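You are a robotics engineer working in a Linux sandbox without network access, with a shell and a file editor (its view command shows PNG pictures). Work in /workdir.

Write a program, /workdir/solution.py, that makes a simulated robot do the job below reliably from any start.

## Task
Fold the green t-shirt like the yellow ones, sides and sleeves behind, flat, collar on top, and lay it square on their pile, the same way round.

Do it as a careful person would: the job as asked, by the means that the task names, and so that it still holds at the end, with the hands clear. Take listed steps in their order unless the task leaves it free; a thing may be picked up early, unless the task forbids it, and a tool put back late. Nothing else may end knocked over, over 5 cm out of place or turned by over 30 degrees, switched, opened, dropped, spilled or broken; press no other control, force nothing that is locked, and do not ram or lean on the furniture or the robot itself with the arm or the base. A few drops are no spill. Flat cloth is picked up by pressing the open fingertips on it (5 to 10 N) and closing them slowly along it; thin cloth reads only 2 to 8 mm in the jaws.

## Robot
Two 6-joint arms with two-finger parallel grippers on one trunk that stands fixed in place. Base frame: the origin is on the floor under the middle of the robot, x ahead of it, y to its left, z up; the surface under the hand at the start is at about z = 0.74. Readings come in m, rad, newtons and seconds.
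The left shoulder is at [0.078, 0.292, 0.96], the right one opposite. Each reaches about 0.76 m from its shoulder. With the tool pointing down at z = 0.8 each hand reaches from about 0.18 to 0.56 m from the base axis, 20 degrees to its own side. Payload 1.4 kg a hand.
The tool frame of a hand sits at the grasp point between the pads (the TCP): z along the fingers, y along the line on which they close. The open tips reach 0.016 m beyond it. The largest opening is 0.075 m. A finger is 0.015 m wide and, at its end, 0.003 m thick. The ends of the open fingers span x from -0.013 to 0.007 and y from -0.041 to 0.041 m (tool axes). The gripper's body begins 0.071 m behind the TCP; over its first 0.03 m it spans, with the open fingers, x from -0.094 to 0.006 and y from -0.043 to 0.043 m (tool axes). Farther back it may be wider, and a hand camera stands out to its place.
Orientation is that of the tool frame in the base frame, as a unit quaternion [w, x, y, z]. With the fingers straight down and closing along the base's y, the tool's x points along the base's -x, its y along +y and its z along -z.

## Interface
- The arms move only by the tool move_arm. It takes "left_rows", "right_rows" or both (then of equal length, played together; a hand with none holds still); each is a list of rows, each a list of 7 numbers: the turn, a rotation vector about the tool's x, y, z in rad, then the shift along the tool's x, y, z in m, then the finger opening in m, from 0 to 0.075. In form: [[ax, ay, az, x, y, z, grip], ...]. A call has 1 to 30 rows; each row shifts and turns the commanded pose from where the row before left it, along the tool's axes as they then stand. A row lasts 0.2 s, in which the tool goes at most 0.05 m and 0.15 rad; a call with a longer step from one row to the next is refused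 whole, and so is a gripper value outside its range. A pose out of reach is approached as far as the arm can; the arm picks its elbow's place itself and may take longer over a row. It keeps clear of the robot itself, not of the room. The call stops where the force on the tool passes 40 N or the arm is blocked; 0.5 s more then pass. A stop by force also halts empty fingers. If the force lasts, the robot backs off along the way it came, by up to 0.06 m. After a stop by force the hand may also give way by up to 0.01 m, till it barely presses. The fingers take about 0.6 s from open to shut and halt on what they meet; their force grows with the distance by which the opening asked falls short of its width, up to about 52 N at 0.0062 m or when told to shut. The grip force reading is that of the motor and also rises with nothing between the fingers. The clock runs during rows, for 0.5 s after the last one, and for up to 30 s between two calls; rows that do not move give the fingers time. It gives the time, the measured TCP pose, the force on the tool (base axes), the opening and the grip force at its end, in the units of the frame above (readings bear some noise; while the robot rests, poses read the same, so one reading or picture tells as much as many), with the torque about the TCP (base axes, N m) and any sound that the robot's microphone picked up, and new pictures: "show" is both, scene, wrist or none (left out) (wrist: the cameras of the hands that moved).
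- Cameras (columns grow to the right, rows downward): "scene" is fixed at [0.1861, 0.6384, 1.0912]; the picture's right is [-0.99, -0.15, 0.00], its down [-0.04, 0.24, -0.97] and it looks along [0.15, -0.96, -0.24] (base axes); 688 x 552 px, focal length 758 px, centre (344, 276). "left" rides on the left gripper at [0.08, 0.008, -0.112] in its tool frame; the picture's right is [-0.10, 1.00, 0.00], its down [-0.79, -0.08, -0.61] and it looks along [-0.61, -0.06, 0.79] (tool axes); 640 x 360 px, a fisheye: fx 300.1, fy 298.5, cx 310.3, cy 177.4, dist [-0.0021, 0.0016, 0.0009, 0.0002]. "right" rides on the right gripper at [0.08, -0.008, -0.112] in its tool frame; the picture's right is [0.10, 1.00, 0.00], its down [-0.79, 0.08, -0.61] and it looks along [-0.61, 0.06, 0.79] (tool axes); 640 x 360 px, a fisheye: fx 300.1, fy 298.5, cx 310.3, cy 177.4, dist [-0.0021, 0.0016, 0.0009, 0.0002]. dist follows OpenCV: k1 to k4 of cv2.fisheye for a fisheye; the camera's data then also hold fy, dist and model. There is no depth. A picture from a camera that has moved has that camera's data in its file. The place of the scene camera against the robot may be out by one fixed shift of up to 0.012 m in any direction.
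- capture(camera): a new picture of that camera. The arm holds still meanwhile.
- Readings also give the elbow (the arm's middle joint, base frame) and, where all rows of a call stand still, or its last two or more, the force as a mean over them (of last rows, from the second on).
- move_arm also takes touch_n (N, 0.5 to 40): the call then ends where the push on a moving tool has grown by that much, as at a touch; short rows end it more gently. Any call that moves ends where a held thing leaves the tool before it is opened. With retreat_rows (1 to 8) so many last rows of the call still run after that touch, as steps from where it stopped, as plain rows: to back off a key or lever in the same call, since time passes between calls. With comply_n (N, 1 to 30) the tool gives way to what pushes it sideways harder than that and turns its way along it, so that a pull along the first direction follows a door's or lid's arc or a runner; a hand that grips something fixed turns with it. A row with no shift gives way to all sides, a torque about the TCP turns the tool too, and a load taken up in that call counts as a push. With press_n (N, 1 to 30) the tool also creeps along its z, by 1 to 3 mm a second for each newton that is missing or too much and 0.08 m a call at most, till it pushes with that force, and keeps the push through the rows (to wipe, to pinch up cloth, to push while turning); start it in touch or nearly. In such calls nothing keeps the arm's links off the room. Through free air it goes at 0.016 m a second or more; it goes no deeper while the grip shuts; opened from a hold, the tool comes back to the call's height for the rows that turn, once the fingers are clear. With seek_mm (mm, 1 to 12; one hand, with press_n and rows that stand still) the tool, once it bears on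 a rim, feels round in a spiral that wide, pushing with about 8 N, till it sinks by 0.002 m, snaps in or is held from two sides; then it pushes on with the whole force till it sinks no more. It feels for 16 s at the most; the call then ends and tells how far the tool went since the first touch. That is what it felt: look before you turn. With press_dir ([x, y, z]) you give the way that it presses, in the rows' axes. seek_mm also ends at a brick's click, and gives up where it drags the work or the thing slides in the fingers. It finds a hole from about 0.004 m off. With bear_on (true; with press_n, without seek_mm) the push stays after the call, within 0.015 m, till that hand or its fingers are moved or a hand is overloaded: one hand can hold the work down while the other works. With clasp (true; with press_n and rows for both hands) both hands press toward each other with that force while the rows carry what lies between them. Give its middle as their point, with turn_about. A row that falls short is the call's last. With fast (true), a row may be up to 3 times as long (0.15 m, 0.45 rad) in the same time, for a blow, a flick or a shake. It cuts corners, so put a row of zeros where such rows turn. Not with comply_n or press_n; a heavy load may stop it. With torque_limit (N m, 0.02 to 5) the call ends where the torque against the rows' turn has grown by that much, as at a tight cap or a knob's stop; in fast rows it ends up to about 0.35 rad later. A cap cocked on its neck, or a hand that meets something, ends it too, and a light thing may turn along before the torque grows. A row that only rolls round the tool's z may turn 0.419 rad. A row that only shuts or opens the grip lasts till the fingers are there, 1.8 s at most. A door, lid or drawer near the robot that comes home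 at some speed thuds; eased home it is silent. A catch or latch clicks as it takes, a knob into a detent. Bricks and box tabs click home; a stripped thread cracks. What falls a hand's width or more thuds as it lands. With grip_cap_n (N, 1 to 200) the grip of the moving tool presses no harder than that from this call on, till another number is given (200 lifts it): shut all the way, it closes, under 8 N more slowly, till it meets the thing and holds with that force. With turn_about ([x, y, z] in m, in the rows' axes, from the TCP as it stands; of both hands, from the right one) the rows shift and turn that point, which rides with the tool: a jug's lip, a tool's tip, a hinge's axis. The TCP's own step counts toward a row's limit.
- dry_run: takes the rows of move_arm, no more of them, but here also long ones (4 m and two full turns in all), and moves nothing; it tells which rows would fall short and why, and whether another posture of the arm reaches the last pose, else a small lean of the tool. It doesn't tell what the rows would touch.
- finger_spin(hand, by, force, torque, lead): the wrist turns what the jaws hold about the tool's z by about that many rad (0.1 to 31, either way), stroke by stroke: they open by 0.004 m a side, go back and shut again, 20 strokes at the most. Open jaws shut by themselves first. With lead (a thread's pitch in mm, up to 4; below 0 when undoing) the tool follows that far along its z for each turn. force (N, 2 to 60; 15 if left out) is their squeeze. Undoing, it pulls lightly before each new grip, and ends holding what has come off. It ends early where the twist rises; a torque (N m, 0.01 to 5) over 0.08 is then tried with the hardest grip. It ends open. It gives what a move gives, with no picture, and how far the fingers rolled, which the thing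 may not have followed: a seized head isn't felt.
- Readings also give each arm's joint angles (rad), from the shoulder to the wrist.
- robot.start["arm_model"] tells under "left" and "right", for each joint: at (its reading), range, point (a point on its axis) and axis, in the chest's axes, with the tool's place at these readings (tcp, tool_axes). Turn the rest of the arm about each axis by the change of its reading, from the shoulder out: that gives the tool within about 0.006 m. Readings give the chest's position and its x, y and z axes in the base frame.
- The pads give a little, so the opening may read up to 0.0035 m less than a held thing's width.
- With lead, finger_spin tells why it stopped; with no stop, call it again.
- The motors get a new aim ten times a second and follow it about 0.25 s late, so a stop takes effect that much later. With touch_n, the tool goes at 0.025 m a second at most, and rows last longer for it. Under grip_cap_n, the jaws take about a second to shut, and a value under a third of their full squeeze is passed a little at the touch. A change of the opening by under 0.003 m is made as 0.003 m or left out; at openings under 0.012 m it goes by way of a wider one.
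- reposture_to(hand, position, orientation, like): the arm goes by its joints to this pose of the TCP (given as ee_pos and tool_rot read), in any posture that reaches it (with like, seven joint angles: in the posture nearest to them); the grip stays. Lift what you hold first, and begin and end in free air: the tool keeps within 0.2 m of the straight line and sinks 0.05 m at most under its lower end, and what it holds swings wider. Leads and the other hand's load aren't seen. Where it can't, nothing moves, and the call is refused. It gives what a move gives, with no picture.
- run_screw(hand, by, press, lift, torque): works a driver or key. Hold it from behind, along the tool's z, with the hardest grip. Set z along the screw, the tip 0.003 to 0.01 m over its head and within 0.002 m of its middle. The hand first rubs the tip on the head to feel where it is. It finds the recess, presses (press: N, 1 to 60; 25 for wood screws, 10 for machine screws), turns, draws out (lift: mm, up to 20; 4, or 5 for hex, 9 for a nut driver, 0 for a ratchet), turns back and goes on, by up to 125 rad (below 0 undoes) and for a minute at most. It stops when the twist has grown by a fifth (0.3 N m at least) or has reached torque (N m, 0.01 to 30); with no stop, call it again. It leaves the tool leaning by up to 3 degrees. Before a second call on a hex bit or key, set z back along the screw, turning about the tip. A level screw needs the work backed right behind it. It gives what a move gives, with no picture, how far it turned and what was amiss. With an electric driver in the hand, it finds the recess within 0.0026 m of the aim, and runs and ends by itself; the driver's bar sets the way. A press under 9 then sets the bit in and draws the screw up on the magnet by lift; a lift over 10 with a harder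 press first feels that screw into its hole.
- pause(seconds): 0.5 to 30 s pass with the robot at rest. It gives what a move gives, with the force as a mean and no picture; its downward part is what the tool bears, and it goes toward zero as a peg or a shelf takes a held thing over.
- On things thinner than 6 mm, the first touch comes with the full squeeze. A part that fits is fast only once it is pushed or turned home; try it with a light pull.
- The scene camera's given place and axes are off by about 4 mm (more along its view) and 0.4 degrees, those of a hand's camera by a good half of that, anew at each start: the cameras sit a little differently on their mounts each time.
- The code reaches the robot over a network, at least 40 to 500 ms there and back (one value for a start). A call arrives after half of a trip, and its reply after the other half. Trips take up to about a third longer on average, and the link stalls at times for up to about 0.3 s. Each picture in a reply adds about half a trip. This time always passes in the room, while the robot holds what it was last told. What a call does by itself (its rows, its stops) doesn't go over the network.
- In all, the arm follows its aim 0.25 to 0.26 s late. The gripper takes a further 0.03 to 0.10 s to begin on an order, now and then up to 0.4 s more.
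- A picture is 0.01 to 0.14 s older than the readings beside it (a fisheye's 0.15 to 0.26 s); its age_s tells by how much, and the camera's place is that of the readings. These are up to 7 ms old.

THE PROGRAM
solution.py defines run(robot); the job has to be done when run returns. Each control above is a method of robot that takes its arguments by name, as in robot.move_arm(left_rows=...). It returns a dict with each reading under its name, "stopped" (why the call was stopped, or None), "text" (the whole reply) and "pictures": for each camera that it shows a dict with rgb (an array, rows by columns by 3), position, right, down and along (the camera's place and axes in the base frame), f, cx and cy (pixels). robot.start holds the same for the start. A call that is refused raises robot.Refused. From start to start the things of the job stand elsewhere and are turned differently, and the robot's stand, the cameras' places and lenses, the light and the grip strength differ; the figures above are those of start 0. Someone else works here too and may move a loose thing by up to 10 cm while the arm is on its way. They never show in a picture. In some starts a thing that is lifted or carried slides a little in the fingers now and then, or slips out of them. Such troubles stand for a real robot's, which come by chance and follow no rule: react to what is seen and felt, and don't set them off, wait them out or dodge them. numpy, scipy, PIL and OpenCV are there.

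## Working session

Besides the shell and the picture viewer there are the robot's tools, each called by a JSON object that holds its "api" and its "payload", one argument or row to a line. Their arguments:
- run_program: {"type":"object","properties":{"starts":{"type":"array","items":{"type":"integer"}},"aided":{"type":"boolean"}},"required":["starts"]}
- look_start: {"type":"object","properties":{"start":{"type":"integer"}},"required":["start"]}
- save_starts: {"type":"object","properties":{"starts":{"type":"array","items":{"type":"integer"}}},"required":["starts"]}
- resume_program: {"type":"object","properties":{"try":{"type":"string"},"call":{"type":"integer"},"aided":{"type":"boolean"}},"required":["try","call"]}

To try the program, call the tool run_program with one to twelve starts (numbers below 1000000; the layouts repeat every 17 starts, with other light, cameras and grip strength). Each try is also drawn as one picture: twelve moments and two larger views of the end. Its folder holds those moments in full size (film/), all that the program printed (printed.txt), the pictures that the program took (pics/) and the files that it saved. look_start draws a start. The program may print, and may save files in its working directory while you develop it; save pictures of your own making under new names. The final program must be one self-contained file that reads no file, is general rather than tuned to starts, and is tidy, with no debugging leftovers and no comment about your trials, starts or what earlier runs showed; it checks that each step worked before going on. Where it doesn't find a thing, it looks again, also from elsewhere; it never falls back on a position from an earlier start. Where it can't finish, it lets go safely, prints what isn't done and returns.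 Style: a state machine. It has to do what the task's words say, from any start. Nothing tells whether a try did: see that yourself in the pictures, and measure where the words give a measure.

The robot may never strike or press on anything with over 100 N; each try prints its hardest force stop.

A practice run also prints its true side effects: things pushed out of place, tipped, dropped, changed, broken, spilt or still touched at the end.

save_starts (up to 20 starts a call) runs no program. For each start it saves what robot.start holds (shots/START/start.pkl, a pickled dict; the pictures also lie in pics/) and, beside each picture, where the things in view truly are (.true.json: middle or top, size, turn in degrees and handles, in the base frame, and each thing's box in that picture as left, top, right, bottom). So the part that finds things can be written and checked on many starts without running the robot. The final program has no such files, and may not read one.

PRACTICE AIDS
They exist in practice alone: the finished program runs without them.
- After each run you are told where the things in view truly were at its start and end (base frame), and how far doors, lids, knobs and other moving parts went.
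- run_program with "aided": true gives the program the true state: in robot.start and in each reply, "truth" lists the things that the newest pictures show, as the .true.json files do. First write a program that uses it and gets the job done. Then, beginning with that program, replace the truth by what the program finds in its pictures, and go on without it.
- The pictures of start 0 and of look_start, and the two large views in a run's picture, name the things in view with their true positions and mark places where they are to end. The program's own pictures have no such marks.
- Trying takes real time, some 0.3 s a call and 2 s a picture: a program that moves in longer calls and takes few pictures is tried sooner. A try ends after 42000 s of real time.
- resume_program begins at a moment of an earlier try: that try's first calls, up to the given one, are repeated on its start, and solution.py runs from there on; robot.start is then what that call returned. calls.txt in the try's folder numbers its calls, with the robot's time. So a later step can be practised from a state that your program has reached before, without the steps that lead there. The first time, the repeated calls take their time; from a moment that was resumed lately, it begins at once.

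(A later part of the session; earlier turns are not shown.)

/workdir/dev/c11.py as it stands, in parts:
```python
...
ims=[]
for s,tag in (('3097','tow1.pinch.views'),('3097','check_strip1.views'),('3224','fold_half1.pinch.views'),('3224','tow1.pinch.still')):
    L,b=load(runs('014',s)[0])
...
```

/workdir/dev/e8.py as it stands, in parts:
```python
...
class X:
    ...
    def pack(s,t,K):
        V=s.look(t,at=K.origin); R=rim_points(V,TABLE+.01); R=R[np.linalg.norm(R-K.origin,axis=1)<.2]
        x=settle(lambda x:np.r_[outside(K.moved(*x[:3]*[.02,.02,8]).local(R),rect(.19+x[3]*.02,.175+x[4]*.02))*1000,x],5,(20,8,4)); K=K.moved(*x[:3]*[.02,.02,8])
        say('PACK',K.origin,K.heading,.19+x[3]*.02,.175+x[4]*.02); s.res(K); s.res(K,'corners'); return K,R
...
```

```bash
cd /workdir/dev && cat lib.py c14.py c22.py tags.py top.py tr.py
```

```text
import sys,glob,re,pickle,os
exec(open('/workdir/src/a_motion.py').read()); exec(open('/workdir/src/b_camera.py').read())
np.set_printoptions(precision=3,suppress=True,linewidth=170)
def runs(pre,starts='all'):
    R=sorted(glob.glob(f'/workdir/runs/{pre}_*'),key=no); return [r for r in R if (starts=='all' or str(no(r)) in starts.split(',')) and os.path.exists(r+'/log.pkl')]
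def no(r): return int(re.findall(r'start(\d+)',r)[0])
def load(r):
    L=pickle.load(open(r+'/log.pkl','rb'))
    for d in L: d['tag']=d['tag'].replace('.set_pack','')
    class R: start=L[0]
    b=Body(R)
    if len(L[-1]['error']['left'])==6:
        if not os.path.exists(r+'/cal.pkl'):
            S=[d for d in L if d['tag']=='survey1.views']; assert find_shirt([view(b,d,h) for d in [L[0],S[0],S[3]] for h in HANDS])
            pickle.dump({h:b.arms[h].error for h in HANDS},open(r+'/cal.pkl','wb'))
        L[-1]['error']=pickle.load(open(r+'/cal.pkl','rb'))
    for h in HANDS: b.arms[h].error=L[-1]['error'][h]
    return L,b
def view(b,d,h,err=None):
    b.reply=d
    if err is not None: b.arms[h].error=err[h]
    return View(b,h,d['pictures'][h])
def views(L,b,tag,hands=HANDS):
    out=[]
    for h in hands:
        c=[d for d in L if re.fullmatch(tag,d['tag']) and d['pictures'] and h in d['pictures']]
        if c: out.append(view(b,c[-1],h,L[-1]['error']))
    return out
def truth(r,name):
    t=r.get('truth')
    if isinstance(t,dict): t=t.get('things')
    return [x for x in (t or []) if name in x['name']]
def shirt_truth(t):
    c=np.array(t['own_corners']+[t['neck']])[:,:2]
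    M=np.array([[0,-.1507],[0,.1507],[.306,.2303],[.306,-.2303],[.385,0]])
    a=M-M.mean(0); b=c-c.mean(0); ang=np.arctan2((a[:,0]*b[:,1]-a[:,1]*b[:,0]).sum(),(a*b).sum())
    return Spot(*c.mean(0),np.degrees(ang)).moved(*-M.mean(0))
from lib import *
from PIL import Image
# usage: c14.py RUN starts cols tagregex...: top views of look_round pairs with find_pack box, pile outline and truth corners
ims=[]; res=.00105; N=280
for r in runs(sys.argv[1],sys.argv[2]):
    L,b=load(r)
    for tag in sys.argv[4:]:
        C=[d for d in L if re.fullmatch(tag+'.views',d['tag'])][-2:]
        if len(C)<2: ims.append(np.zeros((N,N,3),np.uint8)); continue
        V=[view(b,d,'right',L[-1]['error']) for d in C]; d=C[-1]; onp='pile' in d['tag']; z=TABLE+.010+.041*onp
        S,size=find_pack(V,Spot(*d['job']['pile' if onp else 'pack']),z)
        Q=Pile(*d['job']['pile']); F=Q if onp or S is None else S
        P=F.world(np.dstack(np.mgrid[N//2:-N//2:-1,N//2:-N//2:-1])*res); P=np.dstack([P,P[...,0]*0+z]); im=np.zeros((N,N,3),np.uint8); best=np.full((N,N),-9.)
        for v in V:
            uv=v.pixels(P).astype(np.float32); i=cv2.remap(v.picture['rgb'],uv[...,0],uv[...,1],cv2.INTER_CUBIC)
            sc=cv2.remap(v.clear.astype(np.uint8),uv[...,0],uv[...,1],cv2.INTER_NEAREST)-np.linalg.norm(P-v.camera()[0],axis=-1); m=sc>best; im[m]=i[m]; best[m]=sc[m]
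        im=(255*(im/255)**.75).astype(np.uint8); px=lambda q:(N//2-F.local(q)[:,::-1]/res).astype(np.int32)
        B=np.array([[-1,-1],[1,-1],[1,1],[-1,1]])/2
        if onp: cv2.polylines(im,[px(follow_pile(V,Q).world(B*[.199,.18]))],True,(255,120,0))
        if S is not None:
            cv2.polylines(im,[px(S.world(B*size))],True,(0,0,255)); cv2.putText(im,f'{size[0]*1000:.0f}x{size[1]*1000:.0f} {wrapped(S.heading-Q.heading*onp):.0f}',(2,N-4),0,.42,(0,0,160),1)
        cv2.putText(im,f'{no(r)} {d["tag"][:-6]}',(2,12),0,0.42,(255,0,255),1); ims.append(im)
cols=int(sys.argv[3]); ims+=[ims[0]*0]*(-len(ims)%cols)
Image.fromarray(np.vstack([np.hstack(ims[i:i+cols]) for i in range(0,len(ims),cols)])).save(os.environ.get('O','v')+'.png')
from lib import *
# usage: c22.py RUN : tow trace in the true pile frame; rigid fit of material points
mm=lambda a:str((np.asarray(a)*1000).round().astype(int).tolist()).replace(' ','').ljust(15)
out={}
for r in runs(*sys.argv[1:3]):
    L,b=load(r); y=[t for d in L for t in truth(d,'yellow') if t['centre'][2]>.76][0]; Q=Spot(*y['centre'][:2],y['yaw']+90)
    D=[d for d in L if re.fullmatch('tow1.(pinch.views|pinch.still|carry)',d['tag'])]+[d for d in L if d['tag']=='check_pile1.views'][-1:]
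    C=[d for d in L if d['tag']=='check_pack1.views'][-2:]; P,size=find_pack([view(b,d,'right') for d in C],Spot(*C[-1]['job']['pack']),TABLE+.01)
    print(no(r),'v',no(r)//17%12,'pack',mm(Q.local(P.origin)),round(wrapped(P.heading-Q.heading+180)-180),mm(size),'used',mm(Q.local(D[0]['job']['pack'])),round(wrapped(D[0]['job']['pack'][2]-Q.heading+180)-180)); T=[]
    for d in D:
        g=truth(d,'green')[0]; b.reply=d; c=np.array(g['own_corners']); p=b.pose('right'); loc=lambda p:np.r_[Q.local(p),p[2]-TABLE]
        hem,neck,hand=loc(c[:2].mean(0)),loc(g['neck']),loc(p); tail=(hem+neck)/2; T.append(np.r_[hand,hem,neck])
        print('  ',d['tag'][-11:].ljust(11),'hand',mm(hand),mm([wrapped(p[3]-Q.heading)/1000,p[4]/1000,p[5]/1000]),'hem',mm(hem),'neck',mm(neck),'dir %.0f %.0f'%(bearing(hand-hem),bearing(hand-neck)),'len %.0f %.0f'%(1000*np.linalg.norm((hand-hem)[:2]),1000*np.linalg.norm((hand-neck)[:2])))
    out[no(r)]=np.array(T)
pickle.dump(out,open('tow_%s.pkl'%sys.argv[1],'wb'))
import sys,glob,os,pickle,re
from PIL import Image,ImageDraw
# usage: tags.py cols height runprefix starts(comma|all) "tag/cam[/crop]" ...
cols=int(sys.argv[1]); H=int(sys.argv[2]); ims=[]
runs=sorted(glob.glob(f'/workdir/runs/{sys.argv[3]}_*'),key=lambda r:int(re.findall(r'start(\d+)',r)[0]))
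if sys.argv[4]!='all': runs=[r for r in runs if re.findall(r'start(\d+)',r)[0] in sys.argv[4].split(',')]
for r in runs:
    L=pickle.load(open(r+'/log.pkl','rb'))
    for a in sys.argv[5:]:
        tag,cam,*crop=a.split('/'); idx=-1
        if '#' in tag: tag,idx=tag.split('#'); idx=int(idx)
        c=[d for d in L if re.fullmatch(tag,d['tag']) and d['pictures'] and cam in d['pictures']]
        im=Image.fromarray(c[idx]['pictures'][cam]['rgb']) if c and idx<len(c) else Image.new('RGB',(640,360))
        if im.size==(688,552): im=im.crop((0,165,688,552)).resize((640,360))
        if crop: im=im.crop(tuple(map(int,crop[0].split(','))))
        im=im.resize((im.size[0]*H//im.size[1],H),Image.LANCZOS).point(lambda v:int(255*(v/255)**0.75))
        d=ImageDraw.Draw(im); t=re.findall(r'start(\d+)',r)[0]+' '+tag; d.rectangle((0,0,6*len(t)+4,11),fill='black'); d.text((2,0),t,fill='white'); ims.append(im)
rows=[ims[i:i+cols] for i in range(0,len(ims),cols)]
M=Image.new('RGB',(max(sum(i.size[0] for i in r) for r in rows),H*len(rows)))
for j,r in enumerate(rows):
    x=0
    for im in r: M.paste(im,(x,H*j)); x+=im.size[0]
M.save('/workdir/dev/'+os.environ.get('O','v')+'.png'); print(M.size)
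from lib import *
from PIL import Image
# usage: top.py cols run starts x0,x1,y0,y1,res tag[/z] ...   (merged top view of both hand cameras)
cols=int(sys.argv[1]); *box,res=map(float,sys.argv[4].split(',')); ims=[]
X,Y=np.meshgrid(np.arange(box[1],box[0],-res),np.arange(box[3],box[2],-res),indexing='ij')
for r in runs(sys.argv[2],sys.argv[3]):
    L,b=load(r)
    for a in sys.argv[5:]:
        tag,z=(a.split('/')+['0.748'])[:2]; P=np.stack([X,Y,X*0+float(z)],-1); im=np.zeros((*X.shape,3),np.uint8); best=np.full(X.shape,-9.)
        for v in views(L,b,tag):
            uv=v.pixels(P).astype(np.float32); rgb=v.picture['rgb']; i=cv2.remap(rgb,uv[...,0],uv[...,1],cv2.INTER_LINEAR)
            ok=cv2.erode(cv2.morphologyEx((v.masks["green"]|(rgb[...,0]>105)).astype(np.uint8),cv2.MORPH_CLOSE,np.ones((7,7))),np.ones((5,5)))
            sc=cv2.remap(ok,uv[...,0],uv[...,1],cv2.INTER_NEAREST)-np.linalg.norm(P-v.camera()[0],axis=-1); m=sc>best; im[m]=i[m]; best[m]=sc[m]
        im=(255*(im/255)**0.75).astype(np.uint8); px=lambda x,y:(int((box[3]-y)/res),int((box[1]-x)/res))
        for x in np.arange(0.1,0.8,0.05):
            for y in np.arange(-0.7,0.5,0.05): cv2.circle(im,px(x,y),0,(0,0,255),-1)
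        cv2.putText(im,f'{no(r)} {tag}',(2,12),0,0.42,(255,0,255),1); ims.append(im)
ims+=[ims[0]*0]*(-len(ims)%cols)
M=np.vstack([np.hstack(ims[i:i+cols]) for i in range(0,len(ims),cols)]); Image.fromarray(M).save('/workdir/dev/'+os.environ.get('O','v')+'.png'); print(M.shape)
from lib import *
# usage: tr.py RUN starts tagregex : truth of green (own corners, neck) and hands at each picture
mm=lambda a:str((np.asarray(a)*1000).round().astype(int).tolist()).replace(' ','')
for r in runs(sys.argv[1],sys.argv[2]):
    L,b=load(r); print(no(r))
    for h in HANDS: b.arms[h].error=L[-1]['error'][h]
    for i,d in enumerate(L):
        g=truth(d,'green')
        if re.fullmatch(sys.argv[3],d['tag']) and d['pictures'] and g:
            g=g[0]; b.reply=d; c=np.array(g['own_corners'])
            y=sorted(truth(d,'yellow'),key=lambda t:-t['centre'][2])[:1]
            print(' ',i,d['tag'][:24].ljust(24),'hem',mm(c[:2].mean(0)-[0,0,TABLE]),'a%.0f'%bearing(c[1]-c[0]),'neck',mm(np.array(g['neck'])-[0,0,TABLE]),'L',mm(b.pose('left')[:3]-[0,0,TABLE]),'R',mm(b.pose('right')[:3]-[0,0,TABLE]),'cor',mm(np.array(g['corners'])[:,:2]),*[(mm(t['centre'][:2]),t['yaw']) for t in y])
```

```bash
cd /workdir/dev && export OMP_NUM_THREADS=1 && python top.py 6 017 all 0.18,0.70,-0.16,0.18,0.0011 check_strip1.views && O=v2 python c14.py 017 all 6 check_pack1 check_pile1 'check_pile.'
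```

```text
(946, 1860, 3)
```

View /workdir/dev/v.png

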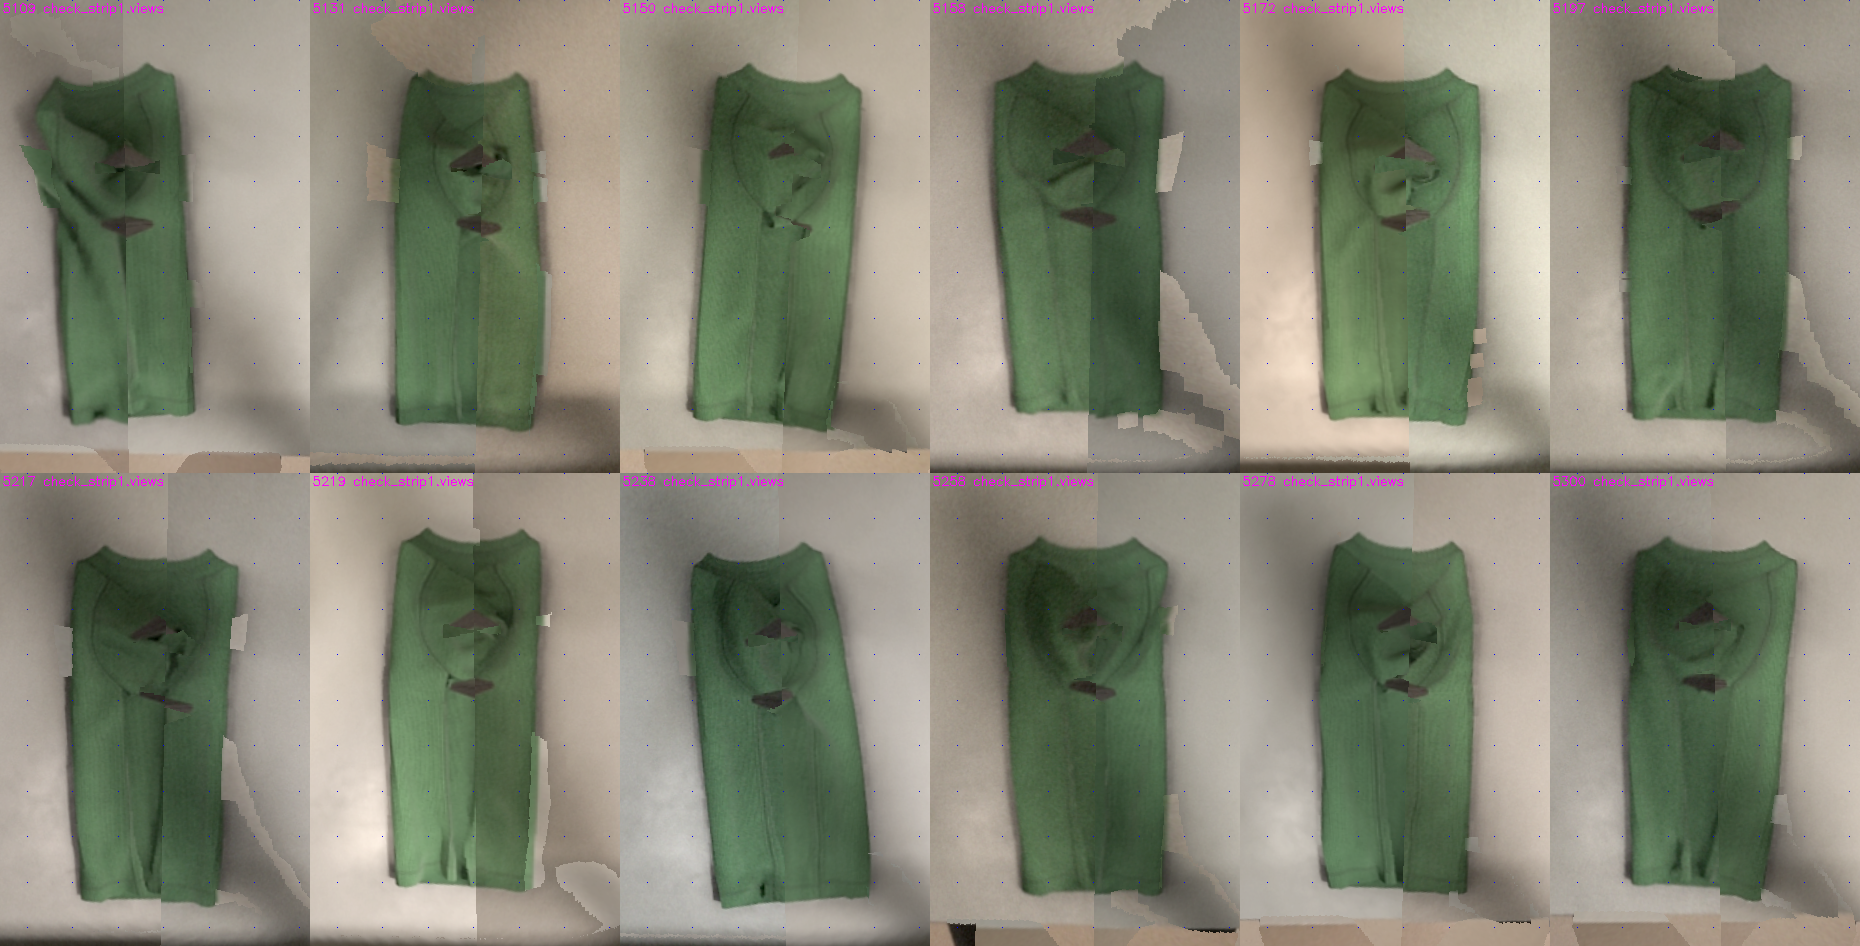

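View /workdir/dev/v2.png

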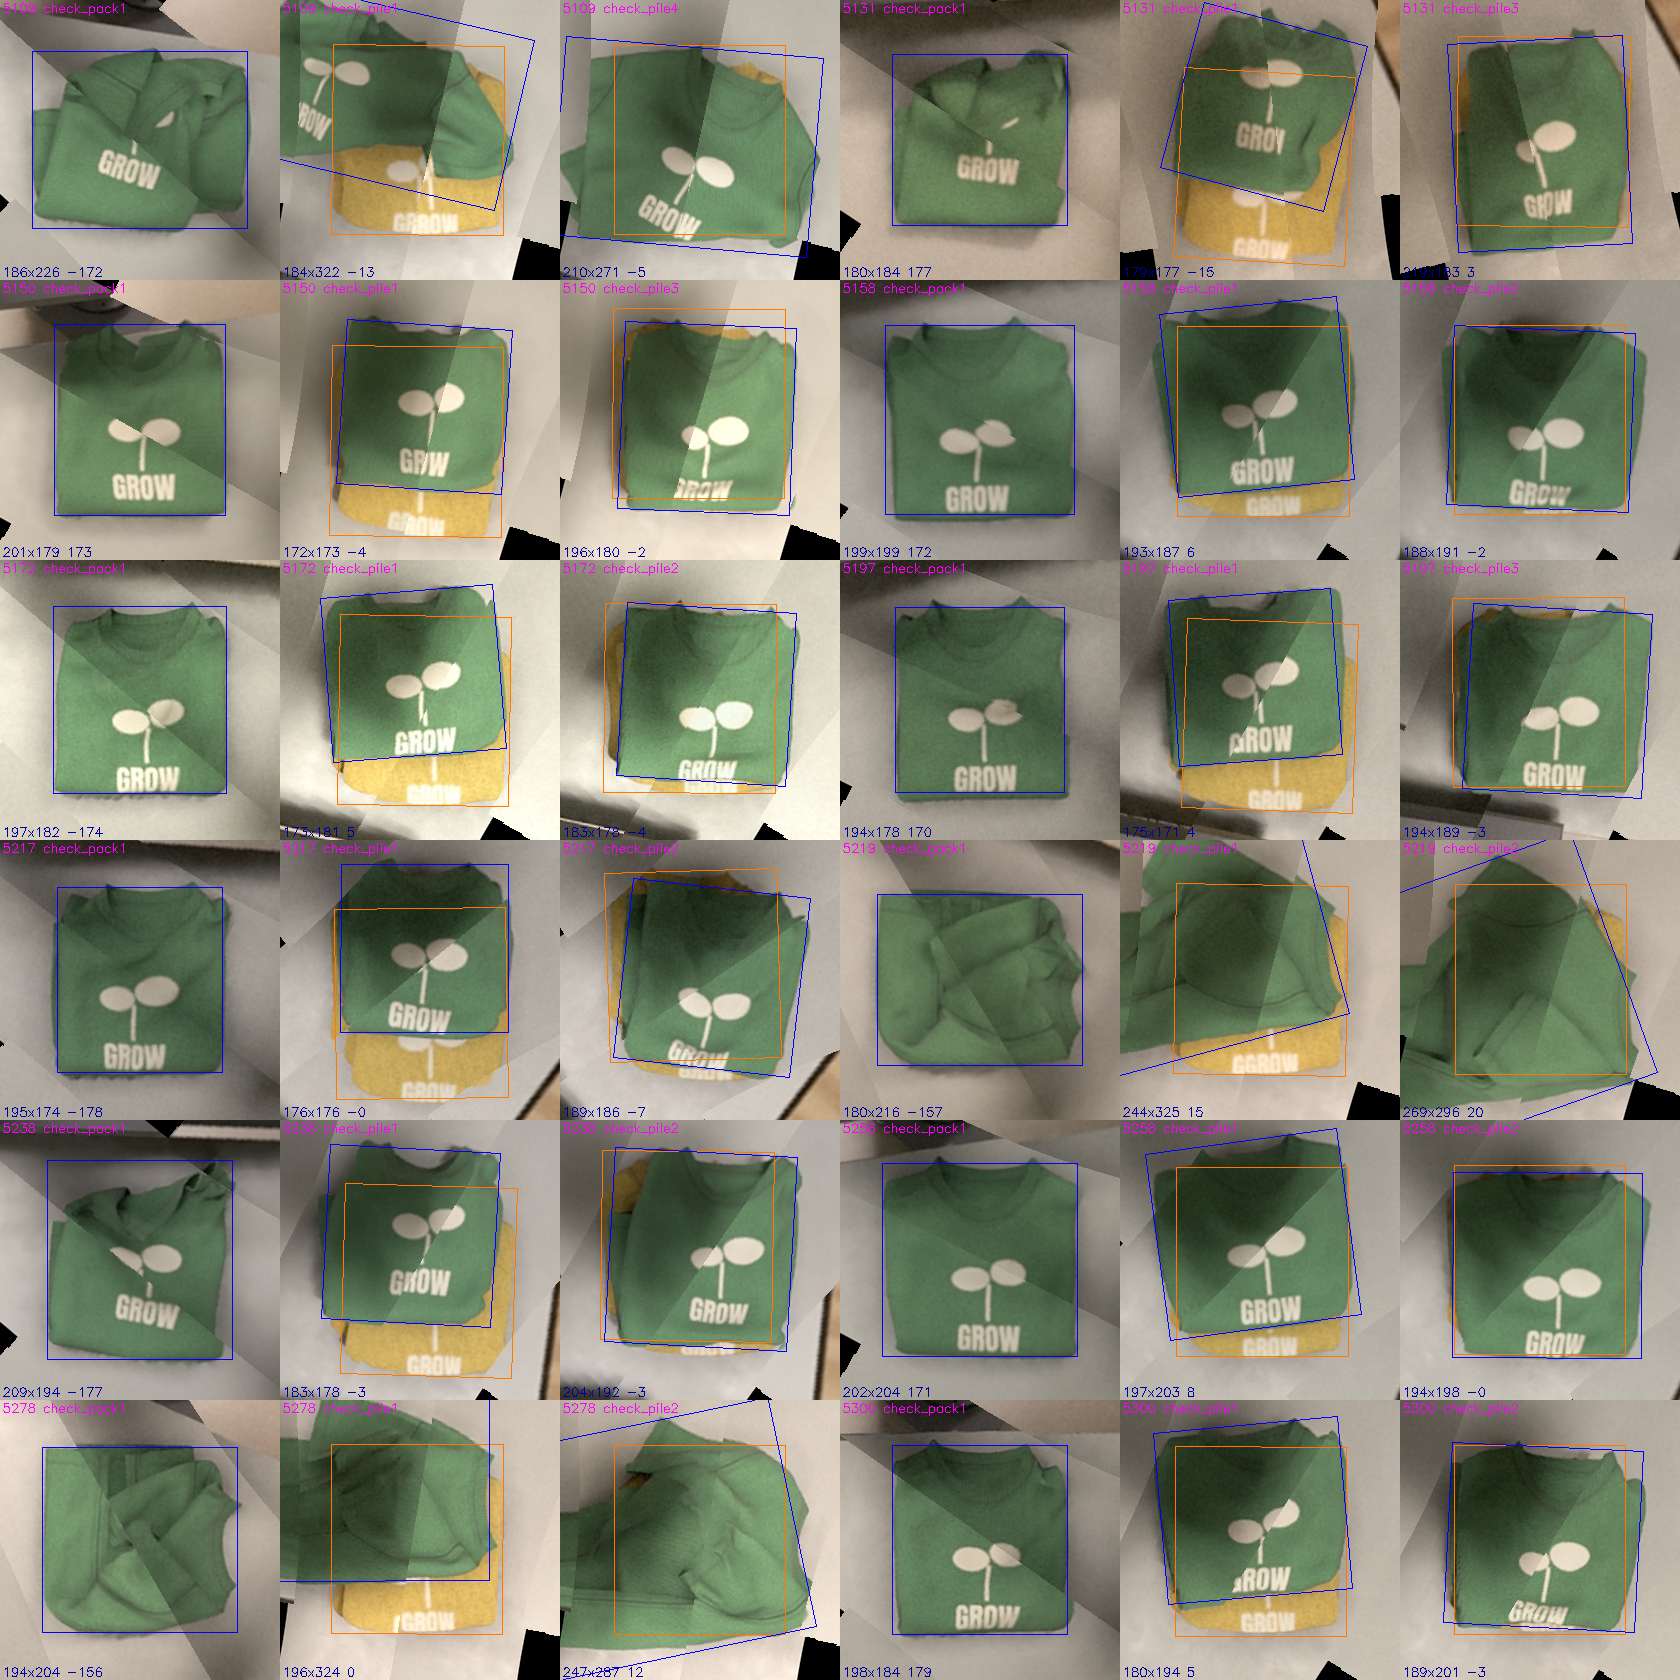

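```bash
cd /workdir && for r in runs/017*; do echo $r; grep "fold_half1.pinch\.\(press\|still\)\|fold_half1.carry" $r/say.txt | sed 's/rt=[0-9]* //; s/fold_half1.//' | cut -c1-190; done
```

```text
runs/017_start5109
45 pinch.press n=3 t=102.8 | l [574,129,751,-67,0,23] d[-2,1,2] F[0,0,2] w=32.4/0 | r [601,-3,753,74,0,41] d[2,-2,1] F[0,0,1] w=32.2/0
46 pinch.press n=5 t=105.2 | l [574,129,745,-67,0,23] d[-1,1,-5] F[0,1,9] w=32.4/1 | r [605,4,748,74,-1,43] d[6,5,-4] F[-1,-2,6] w=32.2/0
47 pinch.still n=1 t=107.0 | l [574,126,744,-67,-1,24] d[-2,-3,3] F[-4,1,10] w=2.8/58 | r [596,5,746,75,2,42] d[-3,5,3] F[-6,-3,8] w=0.0/42
49 pinch.still n=1 t=110.2 | r [599,7,781,74,0,42] d[3,2,-3] F[3,1,-2] w=40.0/0
51 pinch.press n=3 t=113.5 | r [582,0,752,74,0,41] d[0,0,0] F[0,0,2] w=40.0/0
52 pinch.press n=5 t=115.7 | r [586,6,749,75,0,43] d[4,5,-3] F[-4,-3,8] w=40.0/0
53 pinch.still n=1 t=117.4 | r [586,8,749,75,0,43] d[4,7,4] F[1,-2,6] w=0.0/44
55 pinch.still n=1 t=120.5 | r [589,8,780,74,0,43] d[3,0,-8] F[0,0,0] w=48.2/0
57 pinch.press n=4 t=123.9 | r [574,4,751,74,1,42] d[1,2,-1] F[-4,-2,4] w=48.4/0
58 pinch.press n=5 t=126.1 | r [577,8,749,75,0,43] d[4,6,-2] F[-4,-2,8] w=48.4/1
59 pinch.still n=1 t=127.8 | r [578,9,749,75,0,44] d[5,7,4] F[-5,-1,5] w=1.8/58
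60 carry n=17 t=132.4 | l [227,104,762,-89,14,33] d[-9,8,-7] F[0,0,1] w=2.8/58 | r [260,-30,760,101,-19,38] d[-1,-1,-9] F[-1,-1,1] w=1.8/58
runs/017_start5131
39 pinch.press n=3 t=70.6 | l [590,73,751,-75,1,30] d[0,1,1] F[1,0,2] w=31.7/0 | r [585,-64,747,74,0,29] d[-3,-4,-2] F[3,1,1] w=31.5/0
40 pinch.press n=5 t=72.2 | l [590,70,743,-76,0,32] d[1,-2,-7] F[0,2,10] w=31.7/0 | r [587,-61,740,74,0,30] d[-2,-1,-9] F[-1,-2,8] w=31.7/0
41 pinch.still n=1 t=73.3 | l [589,69,742,-75,0,32] d[-1,-2,3] F[-2,2,9] w=1.7/58 | r [585,-60,740,74,1,31] d[-4,0,4] F[-6,-2,7] w=0.0/45
43 pinch.still n=1 t=75.5 | r [584,-60,771,74,0,30] d[-2,0,-7] F[3,0,-1] w=40.1/0
45 pinch.press n=3 t=77.6 | r [572,-58,748,74,1,30] d[-4,-2,-2] F[-1,0,1] w=40.1/0
46 pinch.press n=5 t=79.2 | r [573,-58,742,74,1,30] d[-3,-1,-7] F[-4,-3,10] w=40.1/0
47 pinch.still n=1 t=84.8 | r [572,-53,742,74,1,32] d[-5,3,4] F[0,-1,11] w=0.0/3
49 pinch.still n=1 t=87.1 | r [572,-56,773,74,0,32] d[0,-3,-7] F[4,2,0] w=47.7/0
51 pinch.press n=3 t=89.1 | r [562,-55,748,74,0,30] d[-5,-2,-1] F[-1,0,2] w=47.7/0
52 pinch.press n=5 t=90.7 | r [562,-54,743,74,0,30] d[-4,-1,-6] F[-5,-4,11] w=47.9/0
53 pinch.still n=1 t=92.5 | r [563,-50,743,74,1,31] d[-4,3,4] F[0,-1,9] w=2.1/40
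54 carry n=18 t=96.9 | l [238,80,763,-97,18,31] d[-2,5,-6] F[0,0,2] w=1.7/59 | r [242,-61,765,96,-13,39] d[-6,-8,-3] F[1,0,1] w=1.9/38
runs/017_start5150
45 pinch.press n=3 t=79.6 | l [603,59,754,-72,1,40] d[1,1,2] F[-3,1,1] w=31.6/0 | r [582,-76,752,69,0,23] d[-4,-2,3] F[0,1,1] w=32.3/0
46 pinch.press n=5 t=81.4 | l [608,52,748,-73,1,42] d[6,-5,-5] F[-5,2,7] w=31.6/0 | r [582,-75,745,69,0,24] d[-4,-1,-4] F[1,0,11] w=32.3/0
47 pinch.still n=1 t=87.3 | l [607,49,748,-73,1,42] d[5,-7,5] F[0,1,5] w=4.8/13 | r [582,-71,745,69,1,25] d[-3,4,4] F[-5,-2,8] w=4.4/19
48 carry n=18 t=91.8 | l [245,93,761,-97,14,34] d[-3,2,-8] F[0,0,2] w=4.4/12 | r [233,-41,766,100,-12,32] d[-6,-6,-3] F[0,0,2] w=4.1/17
runs/017_start5158
47 pinch.press n=3 t=94.4 | l [610,80,753,-68,0,35] d[-1,2,1] F[-1,0,1] w=32.0/0 | r [604,-61,751,70,0,34] d[-3,-3,0] F[1,1,2] w=32.2/1
48 pinch.press n=5 t=96.6 | l [613,75,748,-69,0,37] d[2,-3,-4] F[-1,2,8] w=32.0/0 | r [605,-58,749,70,0,35] d[-3,0,-2] F[1,-1,7] w=32.2/0
49 pinch.still n=1 t=98.4 | l [611,70,749,-69,-1,38] d[0,-7,4] F[-5,2,7] w=1.6/52 | r [603,-55,749,71,0,36] d[-4,3,3] F[2,0,8] w=3.2/52
50 carry n=18 t=103.5 | l [255,82,762,-95,16,33] d[-8,5,-7] F[0,0,2] w=1.6/52 | r [249,-62,765,96,-17,33] d[-9,-9,-5] F[0,0,2] w=3.2/52
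runs/017_start5172
39 pinch.press n=3 t=81.7 | l [594,74,752,-70,0,33] d[1,0,1] F[-1,1,1] w=31.6/0 | r [602,-60,753,67,0,39] d[1,1,1] F[-1,-1,1] w=32.0/0
40 pinch.press n=5 t=84.0 | l [596,69,747,-70,0,34] d[3,-4,-3] F[-2,2,8] w=31.6/1 | r [606,-54,750,67,0,42] d[5,7,-2] F[-5,-3,7] w=32.0/0
41 pinch.still n=1 t=90.2 | l [597,66,747,-70,0,35] d[4,-7,4] F[1,1,10] w=4.1/10 | r [607,-52,750,67,-1,42] d[6,8,4] F[-2,-2,7] w=1.7/58
42 carry n=18 t=95.1 | l [245,67,761,-94,17,31] d[-1,1,-8] F[0,1,2] w=3.7/9 | r [254,-58,761,94,-18,31] d[-3,4,-8] F[0,0,2] w=1.7/58
runs/017_start5197
45 pinch.press n=3 t=77.4 | l [607,69,752,-69,0,36] d[-2,2,1] F[0,0,1] w=31.7/0 | r [597,-70,750,71,0,32] d[-1,-1,0] F[-1,0,2] w=32.0/0
46 pinch.press n=5 t=79.2 | l [609,65,748,-70,0,38] d[1,-3,-4] F[-1,1,7] w=31.7/0 | r [598,-67,748,71,0,33] d[0,2,-3] F[-2,-1,7] w=32.0/1
47 pinch.still n=1 t=85.1 | l [610,63,748,-70,0,38] d[2,-4,4] F[-4,2,6] w=1.9/59 | r [599,-64,748,71,1,34] d[1,5,4] F[0,0,9] w=4.2/19
48 carry n=18 t=89.8 | l [258,82,766,-97,16,34] d[-4,3,-4] F[0,0,0] w=1.9/59 | r [244,-48,767,91,-15,34] d[-2,2,-2] F[0,0,2] w=3.8/17
runs/017_start5217
39 pinch.press n=3 t=62.7 | l [595,80,753,-75,0,27] d[-1,1,3] F[0,0,1] w=32.0/0 | r [594,-59,752,70,0,33] d[-2,-1,1] F[0,-1,1] w=31.9/0
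40 pinch.press n=5 t=64.4 | l [598,79,745,-75,0,28] d[1,0,-4] F[-1,2,8] w=32.0/0 | r [597,-55,747,71,0,35] d[1,3,-4] F[-5,-3,8] w=32.0/0
41 pinch.still n=1 t=65.5 | l [598,74,746,-75,0,29] d[1,-4,4] F[2,0,10] w=2.5/54 | r [598,-51,748,71,0,36] d[1,6,4] F[-1,0,9] w=2.7/54
42 carry n=18 t=69.7 | l [244,92,763,-98,14,32] d[-5,4,-6] F[0,-1,1] w=2.5/54 | r [240,-44,764,94,-13,35] d[-6,-1,-6] F[0,0,2] w=2.5/54
runs/017_start5219
45 pinch.press n=3 t=78.5 | l [606,70,752,-72,0,38] d[-3,2,0] F[1,0,3] w=31.7/0 | r [603,-68,754,68,0,36] d[0,-3,2] F[0,0,1] w=31.9/0
46 pinch.press n=5 t=80.3 | l [609,65,750,-72,1,39] d[0,-2,-2] F[-4,2,8] w=31.7/0 | r [606,-63,746,68,0,38] d[3,2,-7] F[-1,-1,6] w=31.9/0
47 pinch.still n=1 t=86.2 | l [609,62,750,-72,0,40] d[-1,-5,4] F[-5,2,5] w=3.8/11 | r [604,-62,745,68,1,38] d[1,3,3] F[-1,-2,10] w=0.0/40
49 pinch.still n=1 t=89.3 | r [606,-60,779,68,1,38] d[1,0,1] F[0,0,0] w=40.0/0
51 pinch.press n=3 t=91.7 | r [595,-63,756,68,1,37] d[-2,0,4] F[-1,0,1] w=40.0/0
52 pinch.press n=5 t=93.4 | r [598,-61,748,68,1,38] d[1,2,-4] F[-5,-2,9] w=40.0/0
53 pinch.still n=1 t=99.2 | r [599,-57,748,69,0,38] d[2,5,4] F[-1,0,8] w=1.6/2
54 carry n=18 t=103.6 | l [249,90,767,-99,16,38] d[-7,10,-3] F[0,1,0] w=3.6/9 | r [249,-55,761,94,-15,31] d[-7,-7,-8] F[1,0,2] w=0.0/40
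runs/017_start5238
31 pinch.press n=3 t=59.1 | l [579,97,751,-70,0,23] d[0,3,2] F[-1,0,0] w=32.4/0 | r [589,-42,752,73,0,39] d[-2,-4,0] F[0,0,4] w=32.2/0
32 pinch.press n=5 t=61.0 | l [579,97,743,-70,0,24] d[0,3,-7] F[2,1,12] w=32.4/0 | r [592,-37,750,73,0,40] d[1,1,-2] F[-3,-3,6] w=32.2/0
33 pinch.still n=1 t=62.4 | l [580,94,743,-70,0,24] d[1,-1,4] F[-5,2,8] w=1.9/54 | r [592,-34,750,74,0,41] d[0,2,4] F[-2,0,7] w=0.0/40
35 pinch.still n=1 t=64.9 | r [591,-36,782,73,0,40] d[-1,-1,-8] F[-1,0,-1] w=40.1/0
37 pinch.press n=4 t=67.4 | r [572,-37,752,73,1,40] d[-3,-2,-1] F[-1,0,3] w=40.1/0
38 pinch.press n=5 t=69.2 | r [574,-34,750,73,0,41] d[-1,1,-2] F[0,-2,7] w=40.1/0
39 pinch.still n=1 t=70.5 | r [575,-31,751,73,0,42] d[0,4,4] F[1,-1,8] w=1.9/54
40 carry n=18 t=75.0 | l [229,60,764,-97,13,31] d[-3,8,-6] F[0,0,2] w=1.9/54 | r [231,-76,766,98,-12,36] d[-6,-2,-4] F[0,0,0] w=1.9/54
runs/017_start5258
39 pinch.press n=3 t=88.9 | l [611,79,753,-73,0,32] d[-2,1,2] F[0,0,0] w=32.5/0 | r [591,-58,753,70,0,37] d[-3,0,1] F[-1,0,2] w=31.9/0
40 pinch.press n=5 t=91.4 | l [614,75,747,-73,0,34] d[1,-3,-4] F[-3,2,9] w=32.7/1 | r [594,-52,750,70,0,39] d[0,5,-2] F[-5,-2,8] w=31.9/0
41 pinch.still n=1 t=93.4 | l [613,73,748,-74,0,34] d[0,-5,4] F[-2,2,8] w=0.0/39 | r [595,-52,750,70,0,39] d[1,5,4] F[0,-1,6] w=2.3/50
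43 pinch.still n=1 t=96.9 | l [610,71,779,-73,1,34] d[-3,-1,-9] F[5,-2,-1] w=40.1/0
45 pinch.press n=3 t=100.2 | l [617,77,749,-73,0,33] d[0,-2,-2] F[2,0,8] w=40.1/0
46 pinch.press n=5 t=102.4 | l [616,74,747,-73,0,34] d[0,-4,-4] F[-2,2,10] w=40.1/0
47 pinch.still n=1 t=104.3 | l [616,72,748,-73,-1,34] d[-1,-6,4] F[-2,0,7] w=2.1/50
48 carry n=17 t=109.0 | l [267,82,759,-95,18,34] d[-7,9,-10] F[-1,1,2] w=2.1/50 | r [238,-68,763,97,-14,35] d[-7,-7,-7] F[-1,0,1] w=2.3/50
runs/017_start5278
39 pinch.press n=3 t=68.9 | l [600,69,754,-69,1,40] d[0,1,2] F[0,0,1] w=31.7/0 | r [588,-66,752,66,0,33] d[-3,-3,1] F[-1,0,1] w=32.1/0
40 pinch.press n=5 t=70.6 | l [603,64,750,-70,1,42] d[2,-4,-2] F[-4,0,7] w=31.7/0 | r [590,-62,748,66,0,34] d[0,1,-3] F[-1,-2,9] w=32.1/0
41 pinch.still n=1 t=72.0 | l [602,61,750,-70,0,42] d[2,-6,4] F[-4,2,6] w=2.1/51 | r [592,-59,748,66,0,35] d[1,4,4] F[-1,-1,8] w=0.0/39
43 pinch.still n=1 t=74.3 | r [590,-61,779,66,0,33] d[-1,-2,-9] F[0,0,-1] w=39.9/0
45 pinch.press n=3 t=76.3 | r [574,-62,749,66,1,33] d[-7,-2,-3] F[1,-1,8] w=40.1/0
46 pinch.press n=5 t=77.9 | r [575,-60,748,66,1,34] d[-5,-1,-3] F[-1,-2,8] w=40.1/1
47 pinch.still n=1 t=83.5 | r [576,-57,749,66,1,34] d[-4,2,4] F[1,0,7] w=1.3/1
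48 carry n=18 t=87.8 | l [242,80,760,-97,17,29] d[-6,5,-9] F[1,1,1] w=2.1/52 | r [241,-60,767,94,-17,30] d[-9,-8,-3] F[0,0,1] w=1.1/0
runs/017_start5300
45 pinch.press n=3 t=75.8 | l [600,65,754,-69,0,40] d[-1,-1,2] F[0,0,3] w=31.9/0 | r [600,-73,749,70,0,30] d[-4,-3,-1] F[-4,-2,3] w=32.4/0
46 pinch.press n=5 t=77.5 | l [603,61,751,-69,0,42] d[2,-5,-1] F[-4,2,8] w=31.9/0 | r [600,-71,746,70,1,31] d[-3,-1,-5] F[-2,-2,10] w=32.4/1
47 pinch.still n=1 t=78.8 | l [603,59,752,-69,0,42] d[2,-7,5] F[-3,0,6] w=3.3/51 | r [601,-68,747,70,1,32] d[-2,2,5] F[1,0,11] w=2.3/51
48 carry n=18 t=83.2 | l [255,91,761,-103,17,31] d[-7,0,-7] F[0,0,2] w=3.2/51 | r [246,-40,765,91,-16,31] d[-6,-2,-4] F[0,0,2] w=2.1/52
```

```bash
cd /workdir/dev && python tags.py 6 230 017 5109,5131,5150,5172,5219,5238,5278,5300 "fold_half1.pinch.views#0/right/170,40,470,290" "fold_half1.pinch.press#0/right/170,40,470,290" "fold_half1.pinch.still#0/right/170,40,470,290"
```

```text
(1656, 920)
```

View /workdir/dev/v.png

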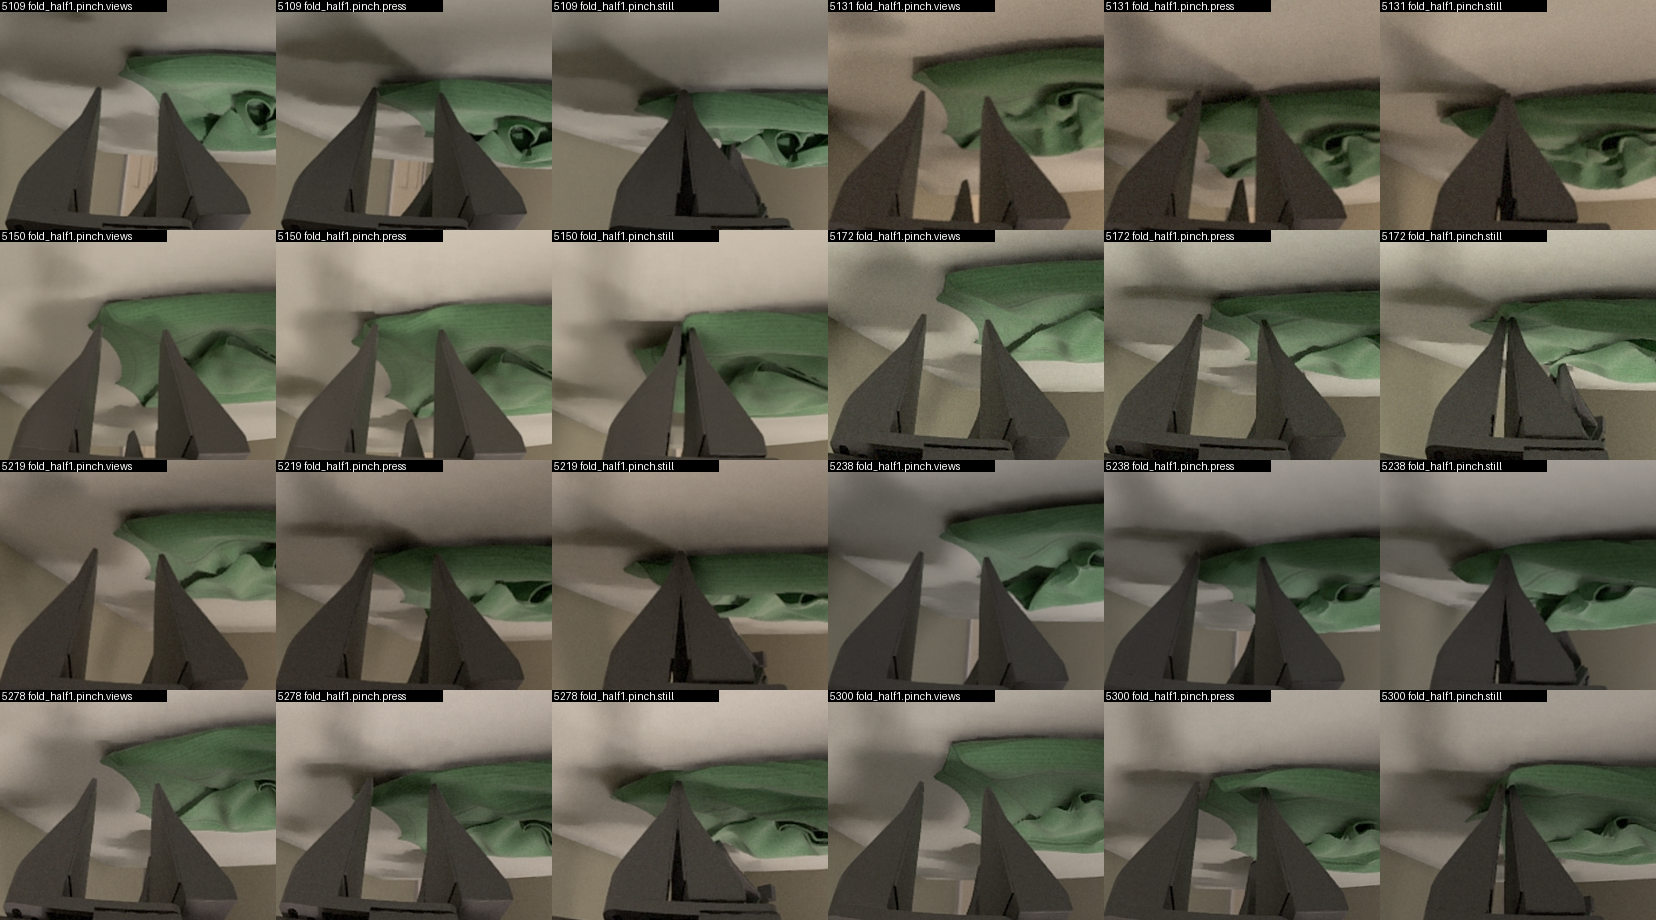

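```bash
cd /workdir
cat dev/e10.py; for r in runs/016*; do echo $r $(( $(echo $r | sed 's/.*start//') / 17 % 12 )) $(grep "fold_half1.pinch.still" $r/say.txt | grep -o "w=[0-9./]*" | tr '\n' ' '); done; for r in runs/017*; do echo $r $(grep "fold_half1.pinch.views\|tow1.pinch.views\|tow1.carry\|check_pile1.views" $r/say.txt | grep -v RES| awk '{print $1,$4,$5}' | tr '\n' ';'); done; cd dev; python res.py 016 | grep "layout\|check_pile1" | sed 's/\[\[.*\]\]//'
```

```text
class Trial(Job):
    def __init__(s,robot):
        super().__init__(robot); v=start_no()//17%12
        s.tow_height=[.09,.11,.13,.15][v%4]; s.tow_tilt=[12,25,40][v//4]
        s.apex=[.15,.175][v%2]
        s.hold_v,s.splay,s.bite,s.bite_opening=[(.074,25,.011,.034),(.068,25,.009,.03),(.072,15,.010,.032)][v%3]
        s.square_within=.009
        h=s.hands; f=h.carry
        def carry(paths,step=.025):
            n=len(next(iter(paths.values())))
            cuts={16:[0,9,13,15],25:[0,10,15,18,21,24]}.get(n,[0,n-1])
            return all(f({k:p[a:c+1] for k,p in paths.items()},step) for a,c in zip(cuts,cuts[1:]))
        h.carry=carry
runs/016_start4083 0 w=1.9/52 w=2.6/52
runs/016_start4113 1 w=2.4/54 w=1.8/54
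runs/016_start4125 2 w=2.7/19 w=2.1/52
runs/016_start4145 3 w=2.9/60 w=1.5/59
runs/016_start4158 4 w=2.5/51 w=2.5/51
runs/016_start4172 5 w=1.8/53 w=2.6/52
runs/016_start4191 6 w=2.8/58 w=2.0/58
runs/016_start4205 7 w=1.8/50 w=0.0/37 w=38.0/0 w=3.2/21
runs/016_start4232 8 w=2.7/54 w=4.3/8
runs/016_start4245 9 w=2.7/58 w=1.9/59
runs/016_start4265 10 w=1.6/54 w=3.5/12
runs/016_start4268 11 w=4.3/17 w=3.5/57
runs/017_start5109 44 t=100.7 rt=1880;50 t=111.7 rt=2335;56 t=121.9 rt=3390;75 t=162.8 rt=4300;79 t=173.5 rt=4605;80 t=178.1 rt=4707;85 t=185.9 rt=4840;87 t=190.6 rt=4865;
runs/017_start5131 38 t=69.1 rt=1108;44 t=76.3 rt=1404;50 t=87.9 rt=1822;67 t=120.5 rt=2671;71 t=130.2 rt=3563;72 t=135.3 rt=3929;77 t=140.5 rt=4101;79 t=144.2 rt=4120;
runs/017_start5150 44 t=78.0 rt=1325;61 t=122.2 rt=2189;65 t=133.3 rt=3461;66 t=138.4 rt=3765;71 t=144.2 rt=4034;73 t=148.2 rt=4058;
runs/017_start5158 46 t=92.5 rt=1615;63 t=129.6 rt=2124;67 t=142.7 rt=3594;72 t=150.2 rt=3924;74 t=154.8 rt=3947;
runs/017_start5172 38 t=79.8 rt=1204;55 t=121.8 rt=1988;59 t=132.7 rt=3046;60 t=137.2 rt=3518;65 t=144.5 rt=3724;67 t=149.0 rt=3749;
runs/017_start5197 44 t=75.9 rt=1342;61 t=113.1 rt=1990;65 t=122.6 rt=2864;66 t=126.7 rt=3466;71 t=132.9 rt=3603;73 t=136.8 rt=3613;
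runs/017_start5217 38 t=61.4 rt=970;55 t=91.4 rt=1577;59 t=100.3 rt=1889;60 t=104.1 rt=2053;65 t=109.9 rt=2353;67 t=113.7 rt=2377;
runs/017_start5219 44 t=77.0 rt=1403;50 t=90.2 rt=1803;68 t=127.4 rt=3185;72 t=137.7 rt=3746;73 t=142.8 rt=3999;78 t=148.6 rt=4114;80 t=152.5 rt=4135;
runs/017_start5238 30 t=57.7 rt=801;36 t=65.9 rt=1072;53 t=98.7 rt=1724;57 t=109.1 rt=2057;58 t=113.7 rt=2620;63 t=119.8 rt=2984;65 t=123.7 rt=2998;
runs/017_start5258 38 t=86.8 rt=1509;44 t=98.3 rt=1860;61 t=138.1 rt=3113;65 t=149.5 rt=3953;66 t=154.1 rt=4256;71 t=162.3 rt=4504;73 t=166.9 rt=4522;
runs/017_start5278 38 t=67.5 rt=1254;44 t=75.1 rt=1553;61 t=109.7 rt=2085;65 t=119.7 rt=3202;66 t=124.5 rt=3576;71 t=130.0 rt=3706;73 t=133.7 rt=3729;
runs/017_start5300 44 t=74.1 rt=1364;61 t=107.6 rt=1859;65 t=117.4 rt=2435;66 t=122.0 rt=2960;71 t=128.0 rt=3394;73 t=131.8 rt=3411;
4083 layout 3 v 0
   check_pile1  neck [77,14] hem [75,0] a4/6 top 40 est [-4,10] 7 Y [-9,-9]+1 [6,8]-3
4113 layout 16 v 1
   check_pile1  neck [69,43] hem [54,34] a13/13 top 40 est [-19,23] 11 Y [0,0]+0 [5,4]-3
4125 layout 11 v 2
   check_pile1  neck [82,-9] hem [58,11] a-5/-5 top 41 est [-4,13] -9 Y [0,0]+0 [-1,4]-3
4145 layout 14 v 3
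   check_pile1  neck [90,0] hem [67,27] a-9/-8 top 49 est [-1,13] -10 Y [0,0]+0 [1,3]-2
4158 layout 10 v 4
   check_pile1  neck [79,5] hem [77,8] a-0/5 top 36 est [-7,7] 2 Y [0,0]+0 [2,3]-3
4172 layout 7 v 5
   check_pile1  neck [87,8] hem [51,27] a-2/3 top 32 est [-13,9] 1 Y [0,0]+0 [5,6]-2
4191 layout 9 v 6
   check_pile1  neck [59,39] hem [31,33] a13/8 top 27 est [-46,32] 9 Y [0,0]+0 [5,9]-3
4205 layout 6 v 7
   check_pile1  neck [74,7] hem [57,-10] a3/-5 top 40 est [-15,8] 4 Y [0,0]+0 [3,5]-3
4232 layout 16 v 8
   check_pile1  neck [80,-10] hem [52,12] a3/5 top 33 est [-12,-12] 0 Y [-11,-9]+1 [-6,-3]-2
4245 layout 12 v 9
   check_pile1  neck [83,14] hem [65,39] a5/7 top 31 est [-11,21] 95 Y [0,0]+0 [6,9]-2
4265 layout 15 v 10
   check_pile1  neck [69,27] hem [63,39] a-0/-1 top 33 est [-20,21] 1 Y [0,0]+0 [1,2]-3
4268 layout 1 v 11
   check_pile1  neck [88,16] hem [54,29] a6/9 top 31 est [-7,7] 8 Y [-8,-9]+5 [-3,0]+2
```

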